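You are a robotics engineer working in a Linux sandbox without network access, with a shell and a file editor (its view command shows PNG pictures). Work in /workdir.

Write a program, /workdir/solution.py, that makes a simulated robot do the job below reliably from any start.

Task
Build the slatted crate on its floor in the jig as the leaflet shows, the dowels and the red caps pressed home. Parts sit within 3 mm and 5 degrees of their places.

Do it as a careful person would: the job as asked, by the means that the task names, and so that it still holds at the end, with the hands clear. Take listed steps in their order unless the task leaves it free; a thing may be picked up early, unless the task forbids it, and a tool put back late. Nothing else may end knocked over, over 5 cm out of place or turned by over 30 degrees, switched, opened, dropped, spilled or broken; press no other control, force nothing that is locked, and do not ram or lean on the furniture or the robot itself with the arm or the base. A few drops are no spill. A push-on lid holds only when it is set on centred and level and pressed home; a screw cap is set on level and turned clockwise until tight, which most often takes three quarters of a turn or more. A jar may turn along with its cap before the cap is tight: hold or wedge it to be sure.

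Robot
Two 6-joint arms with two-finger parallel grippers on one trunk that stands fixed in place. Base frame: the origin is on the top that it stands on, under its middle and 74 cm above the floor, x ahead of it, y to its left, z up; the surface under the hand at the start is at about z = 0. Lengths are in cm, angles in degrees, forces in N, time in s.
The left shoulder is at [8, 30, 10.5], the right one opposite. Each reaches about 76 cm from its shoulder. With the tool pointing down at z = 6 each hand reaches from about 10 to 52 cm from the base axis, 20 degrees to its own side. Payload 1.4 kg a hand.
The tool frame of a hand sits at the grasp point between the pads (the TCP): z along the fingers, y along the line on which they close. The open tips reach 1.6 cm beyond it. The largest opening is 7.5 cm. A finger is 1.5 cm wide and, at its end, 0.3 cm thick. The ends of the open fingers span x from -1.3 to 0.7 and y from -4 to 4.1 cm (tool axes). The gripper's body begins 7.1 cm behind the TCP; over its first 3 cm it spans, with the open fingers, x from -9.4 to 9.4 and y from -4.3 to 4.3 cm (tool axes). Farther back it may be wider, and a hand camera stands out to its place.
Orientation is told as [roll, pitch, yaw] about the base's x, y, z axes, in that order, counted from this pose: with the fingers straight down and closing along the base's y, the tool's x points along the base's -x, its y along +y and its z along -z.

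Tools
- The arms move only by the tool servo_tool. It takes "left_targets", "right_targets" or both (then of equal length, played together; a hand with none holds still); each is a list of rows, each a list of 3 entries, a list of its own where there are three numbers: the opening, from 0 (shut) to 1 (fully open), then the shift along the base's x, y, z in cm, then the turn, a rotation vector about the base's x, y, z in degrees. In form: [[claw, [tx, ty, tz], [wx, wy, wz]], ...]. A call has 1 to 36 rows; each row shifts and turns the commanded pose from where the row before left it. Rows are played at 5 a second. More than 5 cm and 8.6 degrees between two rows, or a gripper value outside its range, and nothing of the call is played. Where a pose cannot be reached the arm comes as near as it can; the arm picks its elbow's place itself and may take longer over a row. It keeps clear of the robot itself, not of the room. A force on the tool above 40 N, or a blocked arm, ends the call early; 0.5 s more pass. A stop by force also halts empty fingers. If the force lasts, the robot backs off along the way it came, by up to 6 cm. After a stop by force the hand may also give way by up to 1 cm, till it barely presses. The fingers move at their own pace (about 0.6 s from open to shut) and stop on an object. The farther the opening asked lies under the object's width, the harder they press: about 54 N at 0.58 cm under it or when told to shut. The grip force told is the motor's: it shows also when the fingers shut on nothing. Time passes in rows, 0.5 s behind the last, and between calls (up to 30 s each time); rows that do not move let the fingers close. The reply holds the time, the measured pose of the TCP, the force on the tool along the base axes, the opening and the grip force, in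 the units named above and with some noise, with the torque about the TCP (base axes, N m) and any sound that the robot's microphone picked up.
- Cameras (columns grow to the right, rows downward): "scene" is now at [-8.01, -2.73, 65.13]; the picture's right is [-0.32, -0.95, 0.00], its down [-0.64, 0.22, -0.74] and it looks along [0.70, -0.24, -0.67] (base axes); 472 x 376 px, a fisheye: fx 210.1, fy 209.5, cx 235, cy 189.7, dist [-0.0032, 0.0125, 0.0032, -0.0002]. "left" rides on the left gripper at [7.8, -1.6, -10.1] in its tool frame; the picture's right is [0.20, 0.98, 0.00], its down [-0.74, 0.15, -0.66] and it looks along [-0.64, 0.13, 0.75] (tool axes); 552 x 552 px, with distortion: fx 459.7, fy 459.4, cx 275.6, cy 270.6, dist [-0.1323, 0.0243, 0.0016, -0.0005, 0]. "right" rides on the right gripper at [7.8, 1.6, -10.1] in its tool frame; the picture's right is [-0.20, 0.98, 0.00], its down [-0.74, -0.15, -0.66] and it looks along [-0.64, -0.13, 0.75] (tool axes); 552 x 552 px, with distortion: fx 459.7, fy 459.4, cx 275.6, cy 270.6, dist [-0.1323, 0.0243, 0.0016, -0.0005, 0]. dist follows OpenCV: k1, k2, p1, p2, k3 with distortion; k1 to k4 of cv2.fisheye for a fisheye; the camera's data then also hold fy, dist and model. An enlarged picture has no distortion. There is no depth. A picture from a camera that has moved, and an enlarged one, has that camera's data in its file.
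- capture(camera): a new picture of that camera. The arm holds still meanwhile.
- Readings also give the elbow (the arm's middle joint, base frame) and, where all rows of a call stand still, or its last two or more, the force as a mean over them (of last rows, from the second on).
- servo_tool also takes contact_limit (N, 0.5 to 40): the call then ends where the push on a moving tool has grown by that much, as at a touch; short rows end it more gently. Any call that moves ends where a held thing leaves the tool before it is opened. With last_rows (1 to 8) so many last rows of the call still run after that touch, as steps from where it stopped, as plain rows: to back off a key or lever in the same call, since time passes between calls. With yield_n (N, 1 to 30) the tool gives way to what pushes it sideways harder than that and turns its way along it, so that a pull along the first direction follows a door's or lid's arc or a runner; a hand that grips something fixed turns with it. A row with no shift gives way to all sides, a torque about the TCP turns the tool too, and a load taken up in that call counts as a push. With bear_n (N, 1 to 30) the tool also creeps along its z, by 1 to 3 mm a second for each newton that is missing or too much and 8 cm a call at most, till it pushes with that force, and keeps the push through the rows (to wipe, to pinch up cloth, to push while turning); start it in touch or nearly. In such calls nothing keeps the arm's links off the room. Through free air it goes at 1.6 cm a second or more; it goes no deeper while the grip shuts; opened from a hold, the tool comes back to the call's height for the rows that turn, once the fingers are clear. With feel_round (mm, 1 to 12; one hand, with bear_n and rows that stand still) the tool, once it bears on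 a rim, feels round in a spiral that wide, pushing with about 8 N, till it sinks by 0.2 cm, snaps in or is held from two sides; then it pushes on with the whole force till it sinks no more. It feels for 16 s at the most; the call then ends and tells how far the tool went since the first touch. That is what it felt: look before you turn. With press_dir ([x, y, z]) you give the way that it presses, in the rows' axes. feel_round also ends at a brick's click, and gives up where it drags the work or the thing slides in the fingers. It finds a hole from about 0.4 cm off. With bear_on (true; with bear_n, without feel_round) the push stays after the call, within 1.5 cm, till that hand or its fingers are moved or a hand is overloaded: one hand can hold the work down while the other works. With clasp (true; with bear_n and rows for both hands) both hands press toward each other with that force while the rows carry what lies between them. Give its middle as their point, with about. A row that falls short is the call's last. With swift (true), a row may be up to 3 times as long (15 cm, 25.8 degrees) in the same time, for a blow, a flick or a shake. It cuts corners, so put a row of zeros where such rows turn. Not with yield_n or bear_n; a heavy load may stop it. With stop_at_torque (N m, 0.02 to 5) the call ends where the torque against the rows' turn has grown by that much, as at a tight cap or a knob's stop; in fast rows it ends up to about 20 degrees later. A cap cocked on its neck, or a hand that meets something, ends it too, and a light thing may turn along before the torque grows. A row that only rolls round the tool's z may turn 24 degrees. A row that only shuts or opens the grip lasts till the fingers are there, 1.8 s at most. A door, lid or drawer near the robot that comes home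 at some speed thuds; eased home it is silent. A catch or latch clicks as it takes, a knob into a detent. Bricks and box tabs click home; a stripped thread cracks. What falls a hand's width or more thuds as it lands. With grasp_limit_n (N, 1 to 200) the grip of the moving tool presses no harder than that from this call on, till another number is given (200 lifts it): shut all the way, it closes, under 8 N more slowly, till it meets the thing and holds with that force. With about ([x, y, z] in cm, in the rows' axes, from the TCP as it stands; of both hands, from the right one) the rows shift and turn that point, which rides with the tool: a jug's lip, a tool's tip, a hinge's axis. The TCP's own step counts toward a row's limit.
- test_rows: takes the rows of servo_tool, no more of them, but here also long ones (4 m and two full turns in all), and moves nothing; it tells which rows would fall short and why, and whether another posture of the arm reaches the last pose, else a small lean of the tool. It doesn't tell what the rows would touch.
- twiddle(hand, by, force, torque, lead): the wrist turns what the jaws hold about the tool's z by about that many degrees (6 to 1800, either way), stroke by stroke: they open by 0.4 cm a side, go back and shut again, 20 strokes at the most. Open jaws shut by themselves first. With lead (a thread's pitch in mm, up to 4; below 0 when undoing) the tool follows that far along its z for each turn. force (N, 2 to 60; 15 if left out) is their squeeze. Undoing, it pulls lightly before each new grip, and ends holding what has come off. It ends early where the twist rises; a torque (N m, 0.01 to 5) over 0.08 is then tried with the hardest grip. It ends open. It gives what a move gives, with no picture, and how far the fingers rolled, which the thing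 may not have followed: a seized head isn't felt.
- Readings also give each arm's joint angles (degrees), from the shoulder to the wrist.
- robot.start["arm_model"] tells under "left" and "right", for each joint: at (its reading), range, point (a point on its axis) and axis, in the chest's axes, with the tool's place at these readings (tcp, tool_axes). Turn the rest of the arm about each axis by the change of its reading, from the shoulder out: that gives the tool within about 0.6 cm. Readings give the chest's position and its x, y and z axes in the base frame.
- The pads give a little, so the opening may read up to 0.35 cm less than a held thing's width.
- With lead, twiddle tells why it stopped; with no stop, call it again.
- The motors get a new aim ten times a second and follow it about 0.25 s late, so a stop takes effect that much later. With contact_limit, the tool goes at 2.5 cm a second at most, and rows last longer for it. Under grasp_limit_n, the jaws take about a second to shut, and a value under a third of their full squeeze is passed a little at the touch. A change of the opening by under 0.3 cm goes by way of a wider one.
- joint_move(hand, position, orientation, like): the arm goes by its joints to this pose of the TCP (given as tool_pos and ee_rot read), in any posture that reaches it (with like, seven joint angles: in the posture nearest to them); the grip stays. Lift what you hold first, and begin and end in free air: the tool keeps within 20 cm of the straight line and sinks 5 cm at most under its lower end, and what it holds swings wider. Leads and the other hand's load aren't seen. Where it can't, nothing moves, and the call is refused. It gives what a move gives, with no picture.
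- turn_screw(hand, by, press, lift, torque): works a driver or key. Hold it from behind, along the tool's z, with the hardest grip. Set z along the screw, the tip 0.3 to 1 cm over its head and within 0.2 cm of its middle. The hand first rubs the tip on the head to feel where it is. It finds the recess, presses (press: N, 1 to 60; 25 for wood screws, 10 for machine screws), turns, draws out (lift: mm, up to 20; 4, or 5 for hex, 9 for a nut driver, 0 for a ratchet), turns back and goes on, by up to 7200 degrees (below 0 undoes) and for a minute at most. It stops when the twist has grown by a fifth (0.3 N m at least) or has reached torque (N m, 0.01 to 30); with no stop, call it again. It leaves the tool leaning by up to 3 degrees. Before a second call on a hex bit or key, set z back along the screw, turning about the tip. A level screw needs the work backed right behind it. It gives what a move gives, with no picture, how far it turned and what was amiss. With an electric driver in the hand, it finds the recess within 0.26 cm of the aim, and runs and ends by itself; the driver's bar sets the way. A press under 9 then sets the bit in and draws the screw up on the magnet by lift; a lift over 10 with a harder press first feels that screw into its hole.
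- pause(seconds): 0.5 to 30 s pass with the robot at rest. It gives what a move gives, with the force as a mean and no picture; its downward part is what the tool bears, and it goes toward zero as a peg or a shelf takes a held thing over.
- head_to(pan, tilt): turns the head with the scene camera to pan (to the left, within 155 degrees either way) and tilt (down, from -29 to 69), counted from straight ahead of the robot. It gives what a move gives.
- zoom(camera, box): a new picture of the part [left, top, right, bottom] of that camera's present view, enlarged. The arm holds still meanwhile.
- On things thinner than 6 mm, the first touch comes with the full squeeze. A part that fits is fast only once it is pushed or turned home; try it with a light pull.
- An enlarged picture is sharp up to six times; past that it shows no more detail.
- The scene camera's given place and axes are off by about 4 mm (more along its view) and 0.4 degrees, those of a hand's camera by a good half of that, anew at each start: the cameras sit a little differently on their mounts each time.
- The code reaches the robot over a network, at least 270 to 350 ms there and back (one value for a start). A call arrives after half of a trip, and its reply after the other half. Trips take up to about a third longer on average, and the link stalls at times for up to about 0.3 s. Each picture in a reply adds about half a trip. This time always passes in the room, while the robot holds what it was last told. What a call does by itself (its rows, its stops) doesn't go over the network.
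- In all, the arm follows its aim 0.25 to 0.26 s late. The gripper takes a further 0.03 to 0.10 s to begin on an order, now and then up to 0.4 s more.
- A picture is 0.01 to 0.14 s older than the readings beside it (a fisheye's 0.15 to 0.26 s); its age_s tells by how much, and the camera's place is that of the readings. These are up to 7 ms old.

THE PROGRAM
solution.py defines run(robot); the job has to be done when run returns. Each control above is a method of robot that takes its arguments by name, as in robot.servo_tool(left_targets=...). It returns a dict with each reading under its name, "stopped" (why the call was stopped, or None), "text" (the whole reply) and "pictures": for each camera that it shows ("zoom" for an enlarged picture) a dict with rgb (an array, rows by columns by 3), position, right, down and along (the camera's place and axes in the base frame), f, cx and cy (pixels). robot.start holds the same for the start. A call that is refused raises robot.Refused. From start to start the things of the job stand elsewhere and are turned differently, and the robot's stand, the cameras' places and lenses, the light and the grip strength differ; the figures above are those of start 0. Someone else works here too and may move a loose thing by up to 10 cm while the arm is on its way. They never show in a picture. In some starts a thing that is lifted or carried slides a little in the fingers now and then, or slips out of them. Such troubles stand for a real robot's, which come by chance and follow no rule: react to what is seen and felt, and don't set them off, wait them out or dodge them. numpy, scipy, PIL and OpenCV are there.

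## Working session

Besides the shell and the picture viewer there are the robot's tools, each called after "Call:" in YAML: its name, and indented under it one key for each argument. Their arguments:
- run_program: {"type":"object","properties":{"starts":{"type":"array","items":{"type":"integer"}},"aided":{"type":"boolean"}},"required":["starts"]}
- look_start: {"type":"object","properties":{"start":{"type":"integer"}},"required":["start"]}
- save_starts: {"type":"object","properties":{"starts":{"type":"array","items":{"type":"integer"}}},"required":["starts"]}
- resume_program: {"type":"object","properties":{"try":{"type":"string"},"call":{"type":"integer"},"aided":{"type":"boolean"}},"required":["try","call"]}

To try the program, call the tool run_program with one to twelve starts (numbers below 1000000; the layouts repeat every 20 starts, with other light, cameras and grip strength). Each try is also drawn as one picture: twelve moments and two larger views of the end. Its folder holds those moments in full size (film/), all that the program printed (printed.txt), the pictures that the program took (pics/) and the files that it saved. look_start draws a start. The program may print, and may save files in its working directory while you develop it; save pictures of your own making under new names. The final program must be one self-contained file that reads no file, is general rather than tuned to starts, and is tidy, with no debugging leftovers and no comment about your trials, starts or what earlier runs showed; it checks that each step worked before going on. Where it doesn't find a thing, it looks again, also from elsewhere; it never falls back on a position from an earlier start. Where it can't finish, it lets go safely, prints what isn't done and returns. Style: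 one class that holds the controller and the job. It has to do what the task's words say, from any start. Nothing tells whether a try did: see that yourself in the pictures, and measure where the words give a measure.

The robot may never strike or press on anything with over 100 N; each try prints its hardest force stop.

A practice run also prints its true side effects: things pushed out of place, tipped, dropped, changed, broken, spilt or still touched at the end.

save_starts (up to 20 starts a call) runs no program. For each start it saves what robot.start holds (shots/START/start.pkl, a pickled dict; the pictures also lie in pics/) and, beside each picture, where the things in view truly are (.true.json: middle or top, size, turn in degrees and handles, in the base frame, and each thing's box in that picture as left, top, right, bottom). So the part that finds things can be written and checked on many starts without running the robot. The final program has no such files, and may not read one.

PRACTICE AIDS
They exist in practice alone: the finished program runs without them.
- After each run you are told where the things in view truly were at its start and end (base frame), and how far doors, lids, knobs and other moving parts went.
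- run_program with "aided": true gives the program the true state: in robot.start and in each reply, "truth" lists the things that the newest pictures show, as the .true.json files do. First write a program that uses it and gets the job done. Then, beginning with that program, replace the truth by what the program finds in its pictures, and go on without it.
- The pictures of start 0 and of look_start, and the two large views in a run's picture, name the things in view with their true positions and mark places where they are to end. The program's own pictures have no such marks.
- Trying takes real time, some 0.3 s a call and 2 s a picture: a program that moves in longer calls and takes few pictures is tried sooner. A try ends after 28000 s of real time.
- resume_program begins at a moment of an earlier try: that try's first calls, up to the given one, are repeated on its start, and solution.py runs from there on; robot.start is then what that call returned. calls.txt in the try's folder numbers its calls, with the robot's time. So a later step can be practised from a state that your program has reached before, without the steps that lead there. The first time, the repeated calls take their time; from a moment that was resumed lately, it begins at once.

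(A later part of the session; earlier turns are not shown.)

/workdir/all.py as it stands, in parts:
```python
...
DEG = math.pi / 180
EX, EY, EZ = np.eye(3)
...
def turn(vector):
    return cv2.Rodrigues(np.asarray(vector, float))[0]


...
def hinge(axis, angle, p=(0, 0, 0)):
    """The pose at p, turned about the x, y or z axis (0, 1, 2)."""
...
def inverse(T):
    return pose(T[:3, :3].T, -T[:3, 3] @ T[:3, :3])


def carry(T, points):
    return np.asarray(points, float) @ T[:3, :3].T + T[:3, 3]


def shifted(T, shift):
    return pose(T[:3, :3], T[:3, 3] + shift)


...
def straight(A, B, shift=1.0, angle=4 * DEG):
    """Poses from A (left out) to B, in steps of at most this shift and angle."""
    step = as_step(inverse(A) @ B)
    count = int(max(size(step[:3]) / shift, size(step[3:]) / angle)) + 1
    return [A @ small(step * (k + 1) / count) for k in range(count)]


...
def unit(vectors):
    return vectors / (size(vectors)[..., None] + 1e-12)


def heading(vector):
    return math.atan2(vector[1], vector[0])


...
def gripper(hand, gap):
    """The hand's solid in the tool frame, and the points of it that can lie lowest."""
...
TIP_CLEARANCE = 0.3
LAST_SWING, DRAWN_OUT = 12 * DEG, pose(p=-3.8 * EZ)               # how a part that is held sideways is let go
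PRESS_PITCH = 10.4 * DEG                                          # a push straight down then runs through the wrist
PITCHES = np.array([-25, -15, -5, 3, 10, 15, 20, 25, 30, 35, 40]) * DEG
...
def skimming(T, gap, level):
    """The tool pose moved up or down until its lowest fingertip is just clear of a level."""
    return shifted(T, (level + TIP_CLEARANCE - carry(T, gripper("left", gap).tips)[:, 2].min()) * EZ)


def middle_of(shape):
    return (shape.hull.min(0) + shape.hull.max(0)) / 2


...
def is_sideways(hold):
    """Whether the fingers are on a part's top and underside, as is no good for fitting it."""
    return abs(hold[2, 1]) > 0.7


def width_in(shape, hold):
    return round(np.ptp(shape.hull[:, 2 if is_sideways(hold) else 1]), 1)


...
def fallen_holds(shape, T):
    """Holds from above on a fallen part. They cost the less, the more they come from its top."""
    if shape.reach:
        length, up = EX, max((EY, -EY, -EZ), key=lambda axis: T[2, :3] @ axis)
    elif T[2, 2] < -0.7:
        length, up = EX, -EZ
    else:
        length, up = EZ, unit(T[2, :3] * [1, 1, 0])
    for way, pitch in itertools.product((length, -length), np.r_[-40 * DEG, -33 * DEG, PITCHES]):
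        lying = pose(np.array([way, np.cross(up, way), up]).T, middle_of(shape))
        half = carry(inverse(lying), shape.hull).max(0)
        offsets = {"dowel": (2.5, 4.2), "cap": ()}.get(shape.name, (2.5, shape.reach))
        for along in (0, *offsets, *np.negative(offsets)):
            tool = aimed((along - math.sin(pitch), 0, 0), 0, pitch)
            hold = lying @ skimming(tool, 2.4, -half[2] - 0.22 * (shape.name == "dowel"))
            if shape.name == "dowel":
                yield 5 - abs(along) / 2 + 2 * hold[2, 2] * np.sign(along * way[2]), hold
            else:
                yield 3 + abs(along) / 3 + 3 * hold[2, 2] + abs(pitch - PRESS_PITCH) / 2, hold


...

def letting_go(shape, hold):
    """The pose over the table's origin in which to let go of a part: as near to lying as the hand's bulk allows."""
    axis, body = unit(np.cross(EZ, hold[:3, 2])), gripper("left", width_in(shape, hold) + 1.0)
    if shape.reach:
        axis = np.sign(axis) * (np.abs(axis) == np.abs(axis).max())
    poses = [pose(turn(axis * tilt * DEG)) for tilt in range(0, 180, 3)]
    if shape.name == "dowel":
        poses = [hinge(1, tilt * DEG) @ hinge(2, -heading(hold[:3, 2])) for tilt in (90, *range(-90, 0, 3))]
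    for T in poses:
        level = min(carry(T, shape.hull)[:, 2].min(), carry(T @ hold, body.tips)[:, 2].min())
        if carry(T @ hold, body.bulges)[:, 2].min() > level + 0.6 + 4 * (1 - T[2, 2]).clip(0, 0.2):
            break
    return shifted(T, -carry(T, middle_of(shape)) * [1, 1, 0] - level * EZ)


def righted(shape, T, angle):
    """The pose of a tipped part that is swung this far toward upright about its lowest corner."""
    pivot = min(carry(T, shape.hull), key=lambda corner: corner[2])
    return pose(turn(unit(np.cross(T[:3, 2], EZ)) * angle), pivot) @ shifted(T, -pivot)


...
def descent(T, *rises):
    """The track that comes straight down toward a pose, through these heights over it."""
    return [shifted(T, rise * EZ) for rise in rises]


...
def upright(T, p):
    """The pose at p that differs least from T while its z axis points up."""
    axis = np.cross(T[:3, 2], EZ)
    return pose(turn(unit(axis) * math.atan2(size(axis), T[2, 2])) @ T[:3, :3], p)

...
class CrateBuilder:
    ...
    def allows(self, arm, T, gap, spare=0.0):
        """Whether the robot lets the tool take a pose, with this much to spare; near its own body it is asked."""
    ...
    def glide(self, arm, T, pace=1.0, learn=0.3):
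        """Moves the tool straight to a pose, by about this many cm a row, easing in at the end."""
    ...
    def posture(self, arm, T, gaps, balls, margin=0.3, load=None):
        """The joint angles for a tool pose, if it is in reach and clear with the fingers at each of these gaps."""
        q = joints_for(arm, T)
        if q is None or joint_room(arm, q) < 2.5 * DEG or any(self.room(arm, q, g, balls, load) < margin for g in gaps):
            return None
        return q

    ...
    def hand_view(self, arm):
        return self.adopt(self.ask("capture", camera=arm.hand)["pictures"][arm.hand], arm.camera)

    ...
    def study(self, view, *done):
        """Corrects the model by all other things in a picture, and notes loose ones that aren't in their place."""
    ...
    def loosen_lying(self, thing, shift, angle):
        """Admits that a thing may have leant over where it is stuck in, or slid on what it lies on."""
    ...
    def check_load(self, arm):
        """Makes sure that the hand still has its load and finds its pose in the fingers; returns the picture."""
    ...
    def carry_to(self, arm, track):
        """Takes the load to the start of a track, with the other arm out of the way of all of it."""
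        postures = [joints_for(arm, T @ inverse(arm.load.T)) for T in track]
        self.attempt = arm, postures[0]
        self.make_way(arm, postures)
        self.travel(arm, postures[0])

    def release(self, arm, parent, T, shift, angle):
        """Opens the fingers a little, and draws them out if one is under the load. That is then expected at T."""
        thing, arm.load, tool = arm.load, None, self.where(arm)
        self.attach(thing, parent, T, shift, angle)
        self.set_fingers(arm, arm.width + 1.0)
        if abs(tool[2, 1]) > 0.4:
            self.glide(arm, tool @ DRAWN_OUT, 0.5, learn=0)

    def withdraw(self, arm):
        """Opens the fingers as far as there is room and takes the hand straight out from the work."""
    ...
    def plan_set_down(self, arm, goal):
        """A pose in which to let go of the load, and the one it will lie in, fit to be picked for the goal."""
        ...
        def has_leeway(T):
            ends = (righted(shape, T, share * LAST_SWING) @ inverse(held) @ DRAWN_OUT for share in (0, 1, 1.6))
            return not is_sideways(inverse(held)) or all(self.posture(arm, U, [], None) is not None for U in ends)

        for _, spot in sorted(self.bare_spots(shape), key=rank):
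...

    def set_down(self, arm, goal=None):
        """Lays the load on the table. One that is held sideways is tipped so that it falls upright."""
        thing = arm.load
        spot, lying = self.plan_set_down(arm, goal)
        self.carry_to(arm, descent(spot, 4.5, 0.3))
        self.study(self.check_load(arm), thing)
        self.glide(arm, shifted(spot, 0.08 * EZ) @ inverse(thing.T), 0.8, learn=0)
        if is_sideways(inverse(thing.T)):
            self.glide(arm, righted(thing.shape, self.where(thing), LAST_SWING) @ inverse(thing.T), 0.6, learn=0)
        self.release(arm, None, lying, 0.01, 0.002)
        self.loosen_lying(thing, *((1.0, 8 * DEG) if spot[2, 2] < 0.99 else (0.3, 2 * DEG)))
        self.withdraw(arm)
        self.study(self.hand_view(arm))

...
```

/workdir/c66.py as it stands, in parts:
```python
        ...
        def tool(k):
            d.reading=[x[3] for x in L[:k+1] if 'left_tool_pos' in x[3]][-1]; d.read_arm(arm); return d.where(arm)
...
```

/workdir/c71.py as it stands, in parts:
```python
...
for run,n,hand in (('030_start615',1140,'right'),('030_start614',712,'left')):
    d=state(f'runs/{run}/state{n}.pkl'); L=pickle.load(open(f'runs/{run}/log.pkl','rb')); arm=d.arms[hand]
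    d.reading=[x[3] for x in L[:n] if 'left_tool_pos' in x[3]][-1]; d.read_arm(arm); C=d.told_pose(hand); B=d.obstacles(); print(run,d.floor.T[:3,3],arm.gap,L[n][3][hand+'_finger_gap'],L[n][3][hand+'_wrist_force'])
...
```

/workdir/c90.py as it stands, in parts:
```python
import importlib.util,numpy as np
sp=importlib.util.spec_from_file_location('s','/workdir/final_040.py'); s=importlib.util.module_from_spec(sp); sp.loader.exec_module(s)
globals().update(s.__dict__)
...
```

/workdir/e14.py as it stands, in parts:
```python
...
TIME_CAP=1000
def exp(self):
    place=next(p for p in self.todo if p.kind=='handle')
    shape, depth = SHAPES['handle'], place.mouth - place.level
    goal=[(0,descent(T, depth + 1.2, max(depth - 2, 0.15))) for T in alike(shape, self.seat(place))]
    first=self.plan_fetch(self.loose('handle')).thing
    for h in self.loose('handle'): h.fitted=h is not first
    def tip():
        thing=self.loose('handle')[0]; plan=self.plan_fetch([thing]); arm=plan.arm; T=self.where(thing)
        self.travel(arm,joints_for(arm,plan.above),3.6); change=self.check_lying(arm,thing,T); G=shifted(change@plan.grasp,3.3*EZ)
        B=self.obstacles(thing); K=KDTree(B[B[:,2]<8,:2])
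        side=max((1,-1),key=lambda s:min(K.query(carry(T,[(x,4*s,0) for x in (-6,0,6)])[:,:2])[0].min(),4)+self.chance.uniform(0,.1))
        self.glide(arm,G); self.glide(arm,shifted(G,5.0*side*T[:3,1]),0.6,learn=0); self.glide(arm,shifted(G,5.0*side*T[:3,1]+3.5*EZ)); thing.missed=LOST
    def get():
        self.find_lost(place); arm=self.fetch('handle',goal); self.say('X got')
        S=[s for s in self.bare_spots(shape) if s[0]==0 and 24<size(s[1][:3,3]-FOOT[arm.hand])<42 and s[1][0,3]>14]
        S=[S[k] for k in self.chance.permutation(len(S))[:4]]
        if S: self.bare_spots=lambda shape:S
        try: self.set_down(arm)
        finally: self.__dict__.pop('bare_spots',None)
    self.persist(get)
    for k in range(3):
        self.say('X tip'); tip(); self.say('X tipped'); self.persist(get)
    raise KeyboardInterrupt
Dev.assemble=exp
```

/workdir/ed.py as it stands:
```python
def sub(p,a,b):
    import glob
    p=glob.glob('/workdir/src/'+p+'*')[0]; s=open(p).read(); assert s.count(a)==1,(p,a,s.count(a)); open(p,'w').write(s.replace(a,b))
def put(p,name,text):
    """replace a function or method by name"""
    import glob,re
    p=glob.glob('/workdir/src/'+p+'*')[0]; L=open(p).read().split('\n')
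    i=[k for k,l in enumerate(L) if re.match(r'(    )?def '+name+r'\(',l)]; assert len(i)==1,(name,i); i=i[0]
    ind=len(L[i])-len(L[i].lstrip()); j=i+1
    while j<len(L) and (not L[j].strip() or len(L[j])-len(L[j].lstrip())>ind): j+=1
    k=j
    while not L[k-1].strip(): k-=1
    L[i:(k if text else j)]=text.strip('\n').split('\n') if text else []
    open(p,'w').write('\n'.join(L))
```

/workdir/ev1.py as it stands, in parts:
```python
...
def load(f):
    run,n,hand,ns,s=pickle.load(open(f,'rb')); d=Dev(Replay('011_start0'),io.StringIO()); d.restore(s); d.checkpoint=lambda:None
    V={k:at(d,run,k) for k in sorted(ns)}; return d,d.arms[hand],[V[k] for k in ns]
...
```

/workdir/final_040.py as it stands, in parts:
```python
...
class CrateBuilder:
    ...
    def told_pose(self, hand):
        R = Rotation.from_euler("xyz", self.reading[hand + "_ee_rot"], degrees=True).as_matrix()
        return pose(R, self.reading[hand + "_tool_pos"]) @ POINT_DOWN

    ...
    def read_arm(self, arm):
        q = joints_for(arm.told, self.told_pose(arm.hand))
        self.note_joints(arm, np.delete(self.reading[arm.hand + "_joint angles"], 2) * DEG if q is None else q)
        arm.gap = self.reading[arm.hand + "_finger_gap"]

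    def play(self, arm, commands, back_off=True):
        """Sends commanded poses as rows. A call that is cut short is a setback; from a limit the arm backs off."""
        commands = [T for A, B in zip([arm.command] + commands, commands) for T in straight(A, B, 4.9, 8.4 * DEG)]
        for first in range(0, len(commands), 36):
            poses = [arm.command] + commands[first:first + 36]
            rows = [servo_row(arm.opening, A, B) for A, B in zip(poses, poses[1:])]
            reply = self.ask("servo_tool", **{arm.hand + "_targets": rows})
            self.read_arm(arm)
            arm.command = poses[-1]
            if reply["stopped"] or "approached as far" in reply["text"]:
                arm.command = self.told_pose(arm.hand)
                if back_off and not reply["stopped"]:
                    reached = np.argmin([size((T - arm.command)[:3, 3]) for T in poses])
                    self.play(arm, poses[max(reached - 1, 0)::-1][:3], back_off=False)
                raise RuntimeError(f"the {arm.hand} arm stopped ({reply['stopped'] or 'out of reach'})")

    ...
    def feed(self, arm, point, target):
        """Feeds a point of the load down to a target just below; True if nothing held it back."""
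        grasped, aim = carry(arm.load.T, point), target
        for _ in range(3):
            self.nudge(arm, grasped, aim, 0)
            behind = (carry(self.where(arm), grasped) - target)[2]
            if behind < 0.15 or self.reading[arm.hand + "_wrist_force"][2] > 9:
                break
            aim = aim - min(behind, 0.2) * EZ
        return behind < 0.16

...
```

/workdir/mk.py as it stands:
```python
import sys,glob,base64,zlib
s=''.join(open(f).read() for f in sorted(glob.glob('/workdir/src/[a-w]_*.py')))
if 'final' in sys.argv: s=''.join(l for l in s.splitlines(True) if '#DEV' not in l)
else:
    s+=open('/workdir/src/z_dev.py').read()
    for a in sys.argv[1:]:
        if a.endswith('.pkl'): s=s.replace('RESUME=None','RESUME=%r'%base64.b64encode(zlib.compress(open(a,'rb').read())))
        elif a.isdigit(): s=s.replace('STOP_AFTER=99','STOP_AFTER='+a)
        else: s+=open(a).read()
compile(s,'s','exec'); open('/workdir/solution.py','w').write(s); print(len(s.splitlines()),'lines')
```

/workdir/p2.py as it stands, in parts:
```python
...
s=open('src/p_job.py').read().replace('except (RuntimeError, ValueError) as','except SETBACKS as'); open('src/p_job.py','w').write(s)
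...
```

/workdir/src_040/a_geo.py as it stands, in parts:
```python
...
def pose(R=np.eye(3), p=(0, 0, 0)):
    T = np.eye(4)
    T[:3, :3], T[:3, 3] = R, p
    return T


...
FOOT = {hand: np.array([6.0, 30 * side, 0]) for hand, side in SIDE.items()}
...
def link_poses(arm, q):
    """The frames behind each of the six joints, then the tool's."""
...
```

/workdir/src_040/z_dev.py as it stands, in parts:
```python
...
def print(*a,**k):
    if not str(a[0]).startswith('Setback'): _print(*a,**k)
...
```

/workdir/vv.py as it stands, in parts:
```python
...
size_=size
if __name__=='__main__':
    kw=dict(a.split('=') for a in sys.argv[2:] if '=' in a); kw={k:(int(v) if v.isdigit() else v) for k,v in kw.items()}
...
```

```bash
cd /workdir && cat > c91.py <<'E'
import pickle,sys,numpy as np,importlib.util
sp=importlib.util.spec_from_file_location('s','/workdir/final_040.py'); s=importlib.util.module_from_spec(sp); sp.loader.exec_module(s)
def show(run,h,a,b):
    L={e[0]:e for e in pickle.load(open(f'runs/{run}/log.pkl','rb'))}
    told=s.Record(hand=h,parent=s.Record(T=s.pose(p=s.FOOT[h])),offset=0)
    for k in range(a,b):
        if k not in L or L[k][1]!='servo_tool' or h+'_targets' not in L[k][2]: continue
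        r=L[k][3]; t=min([t for t in r['truth'] if 'handle' in t['name'] or 'slat' in t['name']],key=lambda t:np.linalg.norm(np.subtract(t['centre'],r[h+'_tool_pos'])))
        q=np.delete(r[h+'_joint angles'],2)*s.DEG; links=s.link_poses(told,q)
        print(k,t['name'][:7],t['centre'],t.get('tilt'),'tcp',r[h+'_tool_pos'],'el',round(np.degrees(np.arcsin(-links[6][2,2]))),'F',r[h+'_wrist_force'][2],r[h+'_finger_gap'],np.round(q/s.DEG).astype(int),[round(float(T[2,3]),1) for T in links[3:6]])
if __name__=='__main__':
    show(sys.argv[1],sys.argv[2],int(sys.argv[3]),int(sys.argv[4]))
E
python c91.py 042_start1105 right 128 143; echo; python c91.py 042_start1110 right 108 121; echo; python c91.py 042_start1113 right 132 146; echo;  python c91.py 036_start810 right 838 849; grep -n "^LINK_SOLIDS" -A9 src/a_geo.py; grep -n "^PALM_SOLID" -A5 src/a_geo.py;  grep -n "^FINGER_SOLID" -A5 src/a_geo.py; grep -n "^TOOL_TIP\|WRIST =\|WRIST," src/a_geo.py
```

```text
128 crate h [10.4, -65.9, 1.1] 99 tcp [8.38, -68.11, 2.92] el 75 F 2.8 6.59 [-87  23  98  44  90   4] [27.3, 20.2, 20.2]
129 crate h [10.4, -65.9, 1.1] 99 tcp [8.55, -68.11, 2.98] el 75 F -0.7 6.59 [-87  23  98  44  90   4] [27.3, 20.2, 20.2]
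130 crate h [10.4, -65.9, 1.1] 99 tcp [8.6, -68.03, 2.9] el 75 F 1.0 6.59 [-87  23  98  44  90   4] [27.3, 20.2, 20.2]
131 crate h [10.4, -65.9, 1.1] 98 tcp [8.6, -68.02, 2.9] el 75 F 1.1 4.61 [-86  23  98  44  90   4] [27.3, 20.2, 20.2]
132 crate h [10.6, -65.9, 7.4] 98 tcp [8.87, -67.82, 9.32] el 75 F -1.7 4.61 [-86  20  88  58  90   4] [33.7, 26.6, 26.6]
134 crate h [50.9, -39.0, 7.4] 30 tcp [49.5, -38.14, 8.71] el 24 F 2.2 4.57 [ 10  23 113   0 146 -40] [21.4, 16.1, 16.1]
135 crate h [50.9, -39.0, 7.4] 30 tcp [49.5, -38.15, 8.72] el 24 F 2.7 4.57 [ 10  23 113   0 146 -40] [21.4, 16.1, 16.1]
138 crate h [51.0, -39.1, 3.2] 33 tcp [49.73, -38.4, 4.47] el 26 F 1.4 4.54 [  9  29 112  -2 144 -36] [18.2, 12.6, 12.6]
139 crate h [50.9, -38.6, 3.1] 21 tcp [49.24, -37.6, 4.17] el 15 F 1.3 4.54 [ 12  34 118 -24 155 -47] [13.7, 9.2, 9.2]
140 crate h [50.8, -38.5, 3.0] 16 tcp [49.22, -37.68, 4.43] el 15 F 2.6 5.54 [ 12  34 118 -24 155 -48] [13.7, 9.2, 9.2]
141 crate h [49.3, -36.0, 3.5] 17 tcp [47.79, -34.83, 5.04] el 15 F -9.1 5.58 [ 16  31 118 -14 158 -37] [15.3, 10.1, 10.1]
142 crate h [49.3, -36.0, 10.0] 17 tcp [47.84, -35.19, 11.46] el 15 F -3.0 5.54 [ 16  22 114  -1 158 -38] [21.7, 16.6, 16.6]

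108 crate h [10.4, -66.0, 1.1] 99 tcp [9.88, -66.52, 2.58] el 78 F 1.4 6.61 [-84  22  99  46  91   6] [27.0, 19.8, 19.8]
109 crate h [10.4, -66.0, 1.1] 99 tcp [9.88, -66.65, 2.56] el 78 F 0.1 6.61 [-84  23  99  46  91   6] [26.9, 19.7, 19.7]
110 crate h [10.6, -66.0, 1.1] 99 tcp [9.89, -66.71, 2.54] el 78 F 3.8 4.64 [-84  23  99  46  91   6] [27.0, 19.8, 19.8]
111 crate h [10.6, -66.0, 7.4] 99 tcp [10.06, -66.52, 8.91] el 78 F -3.6 4.64 [-84  20  88  60  91   6] [33.4, 26.2, 26.2]
113 crate h [51.6, -53.2, 14.5] 39 tcp [51.21, -52.67, 15.18] el 26 F -1.9 4.64 [-10  31  82  24 143 -30] [29.2, 23.9, 23.9]
114 crate h [51.2, -50.8, 7.9] 36 tcp [50.88, -50.09, 8.4] el 27 F 1.6 4.64 [ -6  38  85  24 147 -29] [22.7, 16.5, 16.5]
116 crate h [51.0, -51.0, 3.1] 36 tcp [50.61, -50.55, 3.58] el 27 F 1.6 4.63 [ -7  43  89  16 148 -29] [17.9, 11.7, 11.7]
117 crate h [51.1, -50.6, 3.0] 24 tcp [50.62, -49.75, 3.34] el 16 F 2.0 4.63 [ -4  46  96  -5 158 -41] [13.5, 8.2, 8.2]
118 crate h [51.0, -50.4, 3.1] 15 tcp [50.51, -49.79, 3.89] el 14 F 3.4 5.62 [ -4  46  96  -5 160 -42] [13.6, 8.4, 8.4]
119 crate h [50.4, -46.9, 3.1] 17 tcp [50.0, -46.21, 4.06] el 16 F -3.7 5.63 [  0  44  95   7 161 -31] [15.0, 8.9, 8.9]
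120 crate h [50.8, -47.0, 6.5] 17 tcp [50.32, -46.58, 7.46] el 15 F -3.4 5.63 [  0  39  95   6 161 -32] [18.2, 12.5, 12.5]

132 crate h [13.2, -7.8, 1.1] 99 tcp [13.5, -8.47, 1.8] el 81 F -0.3 6.61 [ 69  -3 132  42  89   4] [26.2, 19.0, 19.0]
133 crate h [13.2, -7.8, 1.1] 99 tcp [13.44, -8.54, 1.79] el 81 F 0.4 6.61 [ 69  -4 132  42  89   4] [26.2, 19.0, 19.0]
134 crate h [13.2, -7.8, 1.1] 99 tcp [13.46, -8.63, 1.79] el 81 F 0.8 4.67 [ 69  -4 133  42  89   4] [26.2, 18.9, 18.9]
135 crate h [13.1, -7.9, 7.5] 99 tcp [13.39, -8.64, 8.2] el 81 F -1.4 4.67 [ 70  -8 121  58  89   3] [32.6, 25.4, 25.4]
137 crate h [53.7, -11.0, 8.9] 35 tcp [53.76, -11.64, 8.43] el 29 F 2.7 4.61 [ 22  17 123 -20  79 -83] [21.0, 17.4, 17.4]
138 crate h [53.6, -12.1, 7.4] 34 tcp [53.66, -12.74, 6.89] el 29 F 2.1 4.58 [ 21  18 126 -24  78 -89] [19.2, 15.5, 15.5]
141 crate h [53.8, -11.9, 3.0] 37 tcp [53.67, -12.33, 2.56] el 33 F 2.0 4.61 [ 22  25 125 -26  81 -88] [16.2, 12.1, 12.1]
142 crate h [53.5, -12.1, 4.0] 24 tcp [53.46, -12.55, 3.32] el 20 F 5.3 4.61 [ 22  29 134 -53  80 -88] [11.8, 9.3, 9.3]
143 crate h [53.5, -12.1, 4.2] 17 tcp [53.66, -12.46, 3.93] el 18 F 6.0 5.57 [ 22  29 134 -55  80 -88] [11.9, 9.5, 9.5]
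144 crate h [52.7, -13.2, 5.1] 16 tcp [52.85, -13.73, 4.95] el 17 F -0.8 5.6 [ 22  26 138 -57  83 -89] [12.3, 10.1, 10.1]
145 crate h [52.8, -13.0, 9.1] 11 tcp [53.02, -13.49, 8.93] el 12 F -3.3 5.6 [ 22  21 138 -56  82 -88] [14.4, 12.8, 12.8]

838 crate h [60.1, -35.0, 1.2] 90 tcp [59.68, -35.77, 2.4] el 49 F 0.8 6.58 [-13  49  62  46  55 -55] [24.7, 17.9, 17.9]
839 crate h [60.4, -35.1, 1.6] 89 tcp [59.88, -35.94, 2.68] el 49 F -0.9 4.5 [-13  49  62  46  55 -55] [24.9, 18.1, 18.1]
840 crate h [60.1, -35.0, 7.7] 90 tcp [59.63, -35.57, 8.74] el 49 F -2.3 4.5 [-13  49  48  61  55 -55] [31.0, 24.2, 24.2]
842 crate h [12.1, -62.8, 7.3] 33 tcp [12.43, -62.54, 8.33] el 23 F 1.8 4.5 [-52  12 122  29 156   6] [23.6, 16.6, 16.6]
843 crate h [12.1, -62.8, 7.3] 33 tcp [12.42, -62.54, 8.34] el 23 F 1.7 4.5 [-52  12 122  29 156   6] [23.6, 16.6, 16.6]
845 crate h [11.9, -62.9, 3.1] 33 tcp [12.18, -62.62, 4.02] el 23 F 1.3 4.5 [-52  18 126  17 156   4] [19.3, 12.3, 12.3]
846 crate h [8.8, -62.9, 1.1] 99 tcp [12.18, -62.76, 4.17] el 22 F 0.7 5.59 [-52  18 126  18 156   4] [19.2, 12.2, 12.2]
847 crate h [8.8, -62.9, 1.1] 99 tcp [14.78, -60.12, 5.51] el 23 F -1.1 5.59 [-46  18 121  36 157  19] [21.1, 13.8, 13.8]
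848 crate h [8.8, -62.9, 1.1] 99 tcp [14.8, -60.0, 12.06] el 23 F -2.9 5.59 [-46  11 113  52 157  20] [27.7, 20.3, 20.3]
199:LINK_SOLIDS = [
200-    block((-4, -4.5, -10.5), (5.5, 4.5, 4)),
201-    block((-3.3, -3.5, -3), (3.3, 3.5, 29.7)),
202-    np.r_[block((-9.2, -4.8, -3.5), (3.4, 4.8, 9), ((3.4, 0, 1.5), (1, 0, 1)), ((-9.2, 0, 4), (-1, 0, -1))),
203-          block((-9, -3.4, 6), (-3, 3.4, 27.5))],
204-    np.r_[block((-3.2, -3.8, -3.2), (3.2, 3.8, 4.5)), block((-8.3, -3.2, 2), (-2.5, 3.2, 10.4))],
205-]
206-PALM_SOLID = np.r_[
207-    block((-9.7, -4.5, -9.2), (0.8, 4.5, -6.3)),
208-    placed(column(2.9, -20, -9), pose(p=(-4.4, 0, 0))),
206:PALM_SOLID = np.r_[
207-    block((-9.7, -4.5, -9.2), (0.8, 4.5, -6.3)),
208-    placed(column(2.9, -20, -9), pose(p=(-4.4, 0, 0))),
209-]
210-FINGER_SOLID = np.r_[
211-    block((-7.5, 0, -0.5), (0.65, 0.6, 1.65), ((-0.7, 0, 1.65), (-1, 0, 0.89)), ((0, 0.28, 1.65), (0, 1, 0.15))),
210:FINGER_SOLID = np.r_[
211-    block((-7.5, 0, -0.5), (0.65, 0.6, 1.65), ((-0.7, 0, 1.65), (-1, 0, 0.89)), ((0, 0.28, 1.65), (0, 1, 0.15))),
212-    block((-7.5, 0, -6.3), (0.65, 2, -0.5), ((-0.7, 0, 1.65), (-1, 0, 0.89)), ((0, 0.6, -0.5), (0, 1, 0.29))),
213-    block((-9.8, 0, -6.3), (-4.5, 2, -3.2), ((-5, 0, -3.2), (-0.38, 0, 1))),
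214-]
215-
186:UPPER_ARM, FOREARM, FOREARM_BEND, WRIST = 26.4, 25.224, 13.76 * DEG, 7.35
188:TOOL_TIP = np.array([4.4, 0, 16.675])
```

```bash
cd /workdir && cat > p91.py <<'E'
from ed import *
put('e_','righted','''def drawn_out(tool):
    """The tool's pose after a finger is drawn out from under a part, and steepened so that nothing stays on it."""
    return pose(turn(unit(np.cross(EZ, tool[:3, 2])) * 20 * DEG) @ tool[:3, :3], carry(tool, -3.8 * EZ))
''')
sub('e_','''LAST_SWING, DRAWN_OUT = 12 * DEG, pose(p=-3.8 * EZ)               # how a part that is held sideways is let go
''','')
sub('e_','''    """Holds from above on a fallen part. They cost the less, the more they come from its top."""
''','''    """Holds from above on a fallen part. They cost the less, the more they come from its top.

    A bar on its side is taken by its upper half, so that its far edge can be set on the table.
    """
''')
sub('e_','''        offsets = {"dowel": (2.5, 4.2)''','''        depth = 0.5 if shape.reach and up[1] else half[2] + 0.22 * (shape.name == "dowel")
        offsets = {"dowel": (2.5, 4.2)''')
sub('e_','''skimming(tool, 2.4, -half[2] - 0.22 * (shape.name == "dowel"))''','''skimming(tool, 2.4, -depth)''')
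put('e_','letting_go','''def letting_go(shape, hold):
    """The pose over the table's origin in which to let go of a part: as near to lying as the hand's bulk allows."""
    axis, body = unit(np.cross(EZ, hold[:3, 2])), gripper("left", width_in(shape, hold) + 1.0)
    if shape.reach:
        axis = np.sign(axis) * (np.abs(axis) == np.abs(axis).max())
    poses = [pose(turn(axis * tilt * DEG)) for tilt in range(27 * is_sideways(hold), 180, 3)]
    if shape.name == "dowel":
        poses = [hinge(1, tilt * DEG) @ hinge(2, -heading(hold[:3, 2])) for tilt in (90, *range(-90, 0, 3))]

    def level(T):
        return min(carry(T, shape.hull)[:, 2].min(), carry(T @ hold, body.tips)[:, 2].min())

    def cramp(T):
        return max(0.0, level(T) + 0.6 + 4 * (1 - T[2, 2]).clip(0, 0.2) - carry(T @ hold, body.bulges)[:, 2].min())

    T = min(poses, key=cramp)
    return shifted(T, -carry(T, middle_of(shape)) * [1, 1, 0] - level(T) * EZ)
''')
sub('n_','tool @ DRAWN_OUT','drawn_out(tool)')
sub('n_','''            ends = (righted(shape, T, share * LAST_SWING) @ inverse(held) @ DRAWN_OUT for share in (0, 1, 1.6))
            return not is_sideways(inverse(held)) or all(self.posture(arm, U, [], None) is not None for U in ends)
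''','''            hold, gap = inverse(held), arm.width + 1.0
            return not is_sideways(hold) or self.posture(arm, drawn_out(T @ hold), [gap], balls) is not None
''')
put('n_','set_down','''    def set_down(self, arm, goal=None):
        """Lays the load on the table. One that is held sideways is set on its edge, tipped so that it falls upright."""
        thing = arm.load
        spot, lying = self.plan_set_down(arm, goal)
        self.carry_to(arm, descent(spot, 4.5, 0.3))
        self.study(self.check_load(arm), thing)
        rise = -0.25 - carry(spot, thing.shape.hull)[:, 2].min() if is_sideways(inverse(thing.T)) else 0.08
        self.glide(arm, shifted(spot, rise * EZ) @ inverse(thing.T), 0.8, learn=0)
        self.release(arm, None, lying, 0.01, 0.002)
        self.loosen_lying(thing, *((1.0, 8 * DEG) if spot[2, 2] < 0.99 else (0.3, 2 * DEG)))
        self.withdraw(arm)
        self.study(self.hand_view(arm))
''')
E
python p91.py
cat > c92.py <<'E'
import glob,re,pickle,sys,numpy as np
from c91 import show,s
for run in sorted(glob.glob('runs/'+sys.argv[1]+'*')):
    T=open(run+'/log.txt').read(); L={e[0]:e for e in pickle.load(open(run+'/log.pkl','rb'))}
    print('==',run,[(m[1],m[2][:60]) for m in re.finditer(r'(\d+) SETBACK (.*)',T)])
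    for m in re.finditer(r'(\d+) set_down (\w+)',T):
        n,h=int(m[1]),m[2]
        S=[k for k in range(n,n+25) if k in L and L[k][1]=='servo_tool' and h+'_targets' in L[k][2] and L[k][2][h+'_targets'][0][0]>0][:1]
        if S and abs(L[S[0]][3][h+'_ee_rot'][0])>20: show(run[5:],h,S[0]-1,S[0]+2); print()
E
python - <<'E'
s=open('/workdir/e14.py').read()
s=s.replace("def exp(self):\n    place=next(p for p in self.todo if p.kind=='handle')","def one(self,kind,count):\n    place=next(p for p in self.todo if p.kind==kind)").replace("'handle'","kind")
s=s.replace("G=shifted(change@plan.grasp,3.3*EZ)","G=shifted(change@plan.grasp,3.3*EZ)").replace("range(3)","range(count)")
s=s.replace("    raise KeyboardInterrupt\n","def exp(self):\n    one(self,'handle',4)\n    raise KeyboardInterrupt\n")
open('/workdir/e14.py','w').write(s)
E
python mk.py e14.py
```

```text
2949 lines
```

Call:
run_program:
  starts: [1105,1110,1108,1113]
  aided: true

```text
start 1105: the program ran to its end; ended at 860 s after 368 calls; force stops 0; side effects: none; picture: runs/043_start1105/film.png
truly, at the start (base frame, cm): long drilled slat middle [14.9, 6.2, 0.8], turned -84.0 degrees; long drilled slat middle [38.2, 15.6, 0.8], turned 91.0 degrees; short drilled slat middle [9.6, -43.8, 0.8], turned -27.0 degrees; short drilled slat middle [29.5, -45.1, 0.8], turned 72.0 degrees; green slat middle [27.1, 12.3, 0.8], turned -87.0 degrees; green slat middle [43.9, 11.0, 0.8], turned -94.0 degrees; short drilled slat middle [3.9, -56.0, 0.8], turned -155.0 degrees; short drilled slat middle [37.0, -46.3, 0.8], turned -86.0 degrees; long drilled slat middle [48.8, 1.5, 0.8], turned -90.0 degrees; long drilled slat middle [32.6, 9.7, 0.8], turned -90.0 degrees; crate handle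 middle [15.3, -23.5, 2.3], turned -102.0 degrees; crate handle middle [51.8, -43.8, 2.3], turned 27.0 degrees; corner dowel middle [23.8, -61.0, 6.8], turned -90.0 degrees; corner dowel middle [28.8, -61.0, 6.8], turned -90.0 degrees; corner dowel middle [33.8, -61.0, 6.8], turned -90.0 degrees; corner dowel middle [38.8, -61.0, 6.8], turned -90.0 degrees
truly, at the end (base frame, cm): long drilled slat middle [14.9, 6.2, 0.8], turned -84.0 degrees; long drilled slat middle [38.2, 15.6, 0.8], turned 91.0 degrees; short drilled slat middle [9.6, -43.8, 0.8], turned -27.0 degrees; short drilled slat middle [29.5, -45.1, 0.8], turned 72.0 degrees; green slat middle [27.1, 12.3, 0.8], turned -87.0 degrees; green slat middle [43.9, 11.0, 0.8], turned -94.0 degrees; short drilled slat middle [3.9, -56.0, 0.8], turned -155.0 degrees; short drilled slat middle [37.0, -46.3, 0.8], turned -86.0 degrees; long drilled slat middle [48.8, 1.5, 0.8], turned -90.0 degrees; long drilled slat middle [32.6, 9.7, 0.8], turned -90.0 degrees; crate handle middle [15.3, -23.5, 2.3], turned -102.0 degrees; crate handle middle [15.0, -65.8, 2.3], turned -91.0 degrees; corner dowel middle [23.8, -61.0, 6.8], turned -90.0 degrees; corner dowel middle [28.8, -61.0, 6.8], turned -90.0 degrees; corner dowel middle [33.8, -61.0, 6.8], turned -90.0 degrees; corner dowel middle [38.8, -61.0, 6.8], turned -90.0 degrees
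FAIL KeyboardInterrupt() calls 368 pics 150 real 755 cpu 64 left 20

start 1110: the program ran to its end; ended at 396 s after 174 calls; force stops 0; side effects: none; picture: runs/043_start1110/film.png
truly, at the start (base frame, cm): long drilled slat middle [22.3, 10.0, 0.8], turned -90.0 degrees; long drilled slat middle [13.3, -5.2, 0.8], turned 92.0 degrees; short drilled slat middle [27.7, -46.2, 0.8], turned -60.0 degrees; short drilled slat middle [56.9, -62.7, 0.8], turned 168.0 degrees; green slat middle [28.1, 8.8, 0.8], turned -85.0 degrees; green slat middle [44.5, 10.1, 0.8], turned -96.0 degrees; short drilled slat middle [12.9, -46.3, 0.8], turned -119.0 degrees; short drilled slat middle [37.1, -45.7, 0.8], turned -89.0 degrees; long drilled slat middle [49.8, 10.0, 0.8], turned -90.0 degrees; long drilled slat middle [37.5, 13.6, 0.8], turned -98.0 degrees; crate handle middle [57.3, -31.6, 2.3], turned -131.0 degrees; crate handle middle [54.4, -50.5, 2.3], turned -23.0 degrees; corner dowel middle [23.8, -61.0, 6.8], turned -90.0 degrees; corner dowel middle [33.8, -61.0, 6.8], turned -90.0 degrees; corner dowel middle [38.8, -61.0, 6.8], turned -90.0 degrees; dowel cap middle [20.8, -12.9, 1.1], turned -84.0 degrees
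truly, at the end (base frame, cm): long drilled slat middle [22.3, 10.0, 0.8], turned -90.0 degrees; long drilled slat middle [13.3, -5.2, 0.8], turned 92.0 degrees; short drilled slat middle [27.7, -46.2, 0.8], turned -60.0 degrees; short drilled slat middle [56.9, -62.7, 0.8], turned 168.0 degrees; green slat middle [28.1, 8.8, 0.8], turned -85.0 degrees; green slat middle [44.5, 10.1, 0.8], turned -96.0 degrees; short drilled slat middle [12.9, -46.3, 0.8], turned -119.0 degrees; short drilled slat middle [37.1, -45.7, 0.8], turned -89.0 degrees; long drilled slat middle [49.8, 10.0, 0.8], turned -90.0 degrees; long drilled slat middle [37.5, 13.6, 0.8], turned -98.0 degrees; crate handle middle [57.3, -31.6, 2.3], turned -131.0 degrees; crate handle middle [8.7, -63.6, 1.1], turned -24.0 degrees; corner dowel middle [23.8, -61.0, 6.8], turned -90.0 degrees; corner dowel middle [28.8, -61.0, 6.8], turned -90.0 degrees; corner dowel middle [33.8, -61.0, 6.8], turned -90.0 degrees; corner dowel middle [38.8, -61.0, 6.8], turned -90.0 degrees
Stopped because the fingers didn't close on the handle. Not done: dowel, dowel, dowel, dowel, long slat, long slat, short slat, short slat, green slat, green slat, short slat, short slat, long slat, long slat, handle, handle, cap, cap, cap, cap.
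done calls 174 pics 79 real 358 cpu 28 left 20

start 1108: the program ran to its end; ended at 573 s after 295 calls; force stops 0; side effects: none; picture: runs/043_start1108/film.png
truly, at the start (base frame, cm): long drilled slat middle [15.1, 60.6, 0.8], turned 45.0 degrees; long drilled slat middle [39.2, 61.6, 0.8], turned -91.0 degrees; short drilled slat middle [27.3, 4.7, 0.8], turned 105.0 degrees; short drilled slat middle [56.5, -11.9, 0.8], turned 117.0 degrees; green slat middle [27.4, 62.3, 0.8], turned -89.0 degrees; green slat middle [44.4, 60.8, 0.8], turned -91.0 degrees; short drilled slat middle [15.4, -6.8, 0.8], turned 81.0 degrees; short drilled slat middle [41.1, 5.1, 0.8], turned 66.0 degrees; long drilled slat middle [49.5, 60.2, 0.8], turned -91.0 degrees; long drilled slat middle [33.5, 63.6, 0.8], turned -85.0 degrees; crate handle middle [33.3, 3.0, 2.3], turned -90.0 degrees; crate handle middle [56.0, 12.1, 2.3], turned -100.0 degrees; corner dowel middle [23.8, -11.0, 6.8], turned -90.0 degrees; corner dowel middle [28.8, -11.0, 6.8], turned -90.0 degrees; corner dowel middle [33.8, -11.0, 6.8], turned -90.0 degrees; corner dowel middle [38.8, -11.0, 6.8], turned -90.0 degrees
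truly, at the end (base frame, cm): long drilled slat middle [15.1, 60.6, 0.8], turned 45.0 degrees; long drilled slat middle [39.2, 61.6, 0.8], turned -91.0 degrees; short drilled slat middle [27.3, 4.7, 0.8], turned 105.0 degrees; short drilled slat middle [56.5, -11.9, 0.8], turned 117.0 degrees; green slat middle [27.4, 62.3, 0.8], turned -89.0 degrees; green slat middle [44.4, 60.8, 0.8], turned -91.0 degrees; short drilled slat middle [15.4, -6.8, 0.8], turned 81.0 degrees; short drilled slat middle [41.1, 5.1, 0.8], turned 66.0 degrees; long drilled slat middle [49.5, 60.2, 0.8], turned -91.0 degrees; long drilled slat middle [33.5, 63.6, 0.8], turned -85.0 degrees; crate handle middle [8.8, 66.1, 2.3], turned 45.0 degrees; crate handle middle [56.0, 12.1, 2.3], turned -100.0 degrees; corner dowel middle [23.8, -11.0, 6.8], turned -90.0 degrees; corner dowel middle [28.8, -11.0, 6.8], turned -90.0 degrees; corner dowel middle [33.8, -11.0, 6.8], turned -90.0 degrees; corner dowel middle [38.8, -11.0, 6.8], turned -90.0 degrees
FAIL KeyboardInterrupt() calls 295 pics 107 real 511 cpu 27 left 20

start 1113: the program ran to its end; ended at 309 s after 141 calls; force stops 0; side effects: cr slat5b is still touched; picture: runs/043_start1113/film.png
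truly, at the start (base frame, cm): long drilled slat middle [10.1, 54.6, 0.8], turned -100.0 degrees; long drilled slat middle [38.5, 58.6, 0.8], turned -89.0 degrees; short drilled slat middle [35.0, 5.3, 0.8], turned 102.0 degrees; short drilled slat middle [46.3, 7.0, 0.8], turned 90.0 degrees; green slat middle [27.7, 61.1, 0.8], turned -92.0 degrees; green slat middle [45.0, 58.1, 0.8], turned -93.0 degrees; short drilled slat middle [19.2, 9.6, 0.8], turned 117.0 degrees; short drilled slat middle [58.5, 15.0, 0.8], turned 144.0 degrees; long drilled slat middle [50.5, 60.4, 0.8], turned -90.0 degrees; long drilled slat middle [33.1, 64.2, 0.8], turned -89.0 degrees; crate handle middle [37.4, -14.9, 2.3], turned 5.0 degrees; crate handle middle [51.9, -5.9, 2.3], turned 167.0 degrees; corner dowel middle [23.8, -11.0, 6.8], turned -90.0 degrees; corner dowel middle [28.8, -11.0, 6.8], turned -90.0 degrees; corner dowel middle [33.8, -11.0, 6.8], turned -90.0 degrees; corner dowel middle [38.8, -11.0, 6.8], turned -90.0 degrees
truly, at the end (base frame, cm): long drilled slat middle [10.1, 54.6, 0.8], turned -100.0 degrees; long drilled slat middle [38.5, 58.6, 0.8], turned -89.0 degrees; short drilled slat middle [35.0, 5.3, 0.8], turned 102.0 degrees; short drilled slat middle [46.3, 7.0, 0.8], turned 90.0 degrees; green slat middle [27.7, 61.1, 0.8], turned -92.0 degrees; green slat middle [45.0, 58.1, 0.8], turned -93.0 degrees; short drilled slat middle [19.2, 9.6, 0.8], turned 117.0 degrees; short drilled slat middle [58.5, 15.0, 0.8], turned 144.0 degrees; long drilled slat middle [50.5, 60.4, 0.8], turned -90.0 degrees; long drilled slat middle [33.1, 64.2, 0.8], turned -89.0 degrees; crate handle middle [37.4, -14.9, 2.3], turned 5.0 degrees; crate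 handle middle [16.5, 65.7, 7.0], turned -90.0 degrees; corner dowel middle [23.8, -11.0, 6.8], turned -90.0 degrees; corner dowel middle [28.8, -11.0, 6.8], turned -90.0 degrees; corner dowel middle [33.8, -11.0, 6.8], turned -90.0 degrees; corner dowel middle [38.8, -11.0, 6.8], turned -90.0 degrees
Stopped because there is no room to put the handle down. Not done: dowel, dowel, dowel, dowel, long slat, long slat, short slat, short slat, green slat, green slat, short slat, short slat, long slat, long slat, handle, handle, cap, cap, cap, cap.
Not done: taking the hands clear, because there is no room to put the handle down.
done calls 141 pics 65 real 294 cpu 26 left 20
```

```bash
cd /workdir && cp final_040.py solution.py; python c92.py 043 | cut -c1-330 | sed 's/ tcp \[[^]]*\]//; s/\] \[[^]]*\]$/]/'
```

```text
== runs/043_start1105 [('127', "the handle isn't where it was @ get fetch pick check_lying"), ('191', "the handle isn't where it was @ get fetch pick check_lying"), ('259', "the handle isn't where it was @ get fetch pick check_lying"), ('309', 'no handle was within reach @ get fetch'), ('332', "the handle isn't where it was @ ge
120 crate h [9.0, -66.1, 2.6] 26 el 22 F 3.0 4.5 [-67   4 159 -47 121 -68]
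121 crate h [9.1, -65.9, 2.5] 20 el 21 F 2.0 5.58 [-68   4 159 -48 122 -68]
122 crate h [7.7, -69.4, 1.1] 99 el 42 F -2.5 5.62 [-68 -11 145   2 114 -59]

142 crate h [50.8, -39.1, 2.6] 27 el 25 F 2.8 4.5 [ 10  34 105   8 150 -29]
143 crate h [50.7, -38.9, 2.5] 22 el 24 F 3.8 5.58 [ 10  35 105   8 151 -29]
144 crate h [50.2, -37.7, 2.3] 0 el 45 F -1.4 5.62 [ 10  30  94  38 132 -18]

184 crate h [8.9, -66.1, 2.6] 27 el 21 F 3.9 4.5 [-68   4 159 -48 120 -70]
185 crate h [9.0, -65.9, 2.5] 21 el 20 F 1.9 5.58 [-68   5 160 -50 121 -70]
186 crate h [7.8, -69.1, 1.1] 99 el 41 F -2.6 5.58 [-68 -12 146   1 113 -60]

208 crate h [50.9, -39.0, 2.6] 27 el 25 F 2.5 4.5 [ 10  35 105   9 150 -28]
209 crate h [50.9, -38.9, 2.6] 23 el 24 F 2.8 5.58 [ 10  35 105   8 151 -29]
210 crate h [50.3, -37.6, 2.3] 0 el 45 F -3.8 5.62 [ 10  31  93  38 132 -18]

252 crate h [8.7, -66.0, 2.6] 26 el 22 F 1.9 4.5 [-68   4 159 -48 121 -69]
253 crate h [8.8, -65.8, 2.5] 21 el 21 F 4.7 5.58 [-68   4 159 -49 121 -70]
254 crate h [7.5, -69.0, 1.1] 99 el 41 F -4.2 5.62 [-69 -11 146   1 113 -60]

275 crate h [50.9, -39.1, 2.6] 27 el 25 F 2.4 4.5 [ 10  34 106   7 149 -30]
276 crate h [50.9, -39.0, 2.5] 23 el 24 F 2.3 5.58 [ 10  34 106   6 150 -31]
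277 crate h [50.3, -37.7, 2.3] 0 el 45 F -2.8 5.62 [ 10  30  94  36 132 -20]

325 crate h [9.0, -65.9, 2.6] 26 el 21 F 4.3 4.5 [-67   4 160 -49 122 -69]
326 crate h [9.1, -65.7, 2.5] 21 el 20 F 2.2 5.58 [-67   4 160 -50 122 -69]
327 crate h [7.7, -69.1, 1.1] 99 el 41 F -2.4 5.58 [-67 -11 146   1 114 -59]

348 crate h [50.9, -39.1, 2.6] 27 el 25 F 3.9 4.5 [ 11  34 106   7 150 -30]
349 crate h [50.8, -38.9, 2.5] 22 el 24 F 2.6 5.58 [ 11  34 106   6 151 -30]
350 crate h [50.3, -37.7, 2.3] 0 el 44 F -2.1 5.62 [ 10  30  94  37 132 -19]

== runs/043_start1108 []
126 crate h [14.8, 51.2, 2.6] 26 el 24 F 3.2 4.49 [-25  14 136  48 155  24]
127 crate h [14.9, 51.1, 2.5] 22 el 23 F 2.8 5.57 [-24  14 136  48 156  22]
128 crate h [15.8, 50.2, 2.3] 0 el 43 F -2.7 5.59 [-25   2 132  55 136  15]

174 crate h [14.8, 51.3, 2.6] 26 el 23 F 3.5 4.49 [-24  15 135  49 155  24]
175 crate h [15.0, 51.1, 2.5] 20 el 22 F 0.8 5.57 [-24  15 135  50 156  24]
176 crate h [15.8, 50.3, 2.3] 0 el 43 F -1.8 5.59 [-25   2 131  56 136  16]

222 crate h [14.7, 51.2, 2.6] 25 el 24 F 3.6 4.51 [-25  15 135  50 155  24]
223 crate h [14.9, 51.1, 2.5] 20 el 23 F 3.9 5.59 [-25  15 135  50 156  24]
224 crate h [15.8, 50.2, 2.3] 0 el 44 F -1.5 5.59 [-25   2 131  56 136  16]

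270 crate h [14.8, 51.3, 2.6] 26 el 24 F 2.5 4.51 [-25  14 136  49 155  23]
271 crate h [14.9, 51.2, 2.5] 21 el 23 F 3.8 5.57 [-25  15 136  49 156  23]
272 crate h [15.7, 50.2, 2.3] 0 el 44 F -1.6 5.59 [-25   2 131  56 136  16]

== runs/043_start1110 [('121', "the handle isn't where it was @ get fetch pick check_lying"), ('144', "the handle isn't where it was @ get fetch pick check_lying"), ('155', "the fingers didn't close on the handle @ get fetch pick grip"), ('170', "the fingers didn't close on the handle @ get fetch pick grip")]
114 crate h [8.8, -65.9, 2.6] 27 el 24 F 4.1 4.48 [-65   6 159 -46 123 -67]
115 crate h [7.4, -69.2, 1.1] 99 el 23 F 1.9 5.6 [-65   6 159 -47 123 -68]
116 crate h [7.4, -69.2, 1.1] 99 el 43 F -2.7 5.6 [-65 -10 146   3 115 -57]

137 crate h [9.0, -62.9, 2.6] 27 el 25 F 4.2 4.5 [-58   4 158 -35 135 -60]
138 crate h [7.7, -65.9, 1.1] 99 el 24 F 2.1 5.58 [-58   4 158 -36 136 -60]
139 crate h [7.7, -65.9, 1.1] 99 el 44 F -1.6 5.6 [-58 -10 144  13 124 -46]

== runs/043_start1113 [('116', 'no handle was within reach @ get fetch'), ('132', 'there is no room to put the handle down @ get fetch set_down'), ('133', 'there is no room to put the handle down @ get fetch set_down'), ('134', 'there is no room to put the handle down @ get fetch set_down'), ('135', 'there is no room to put the 
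```

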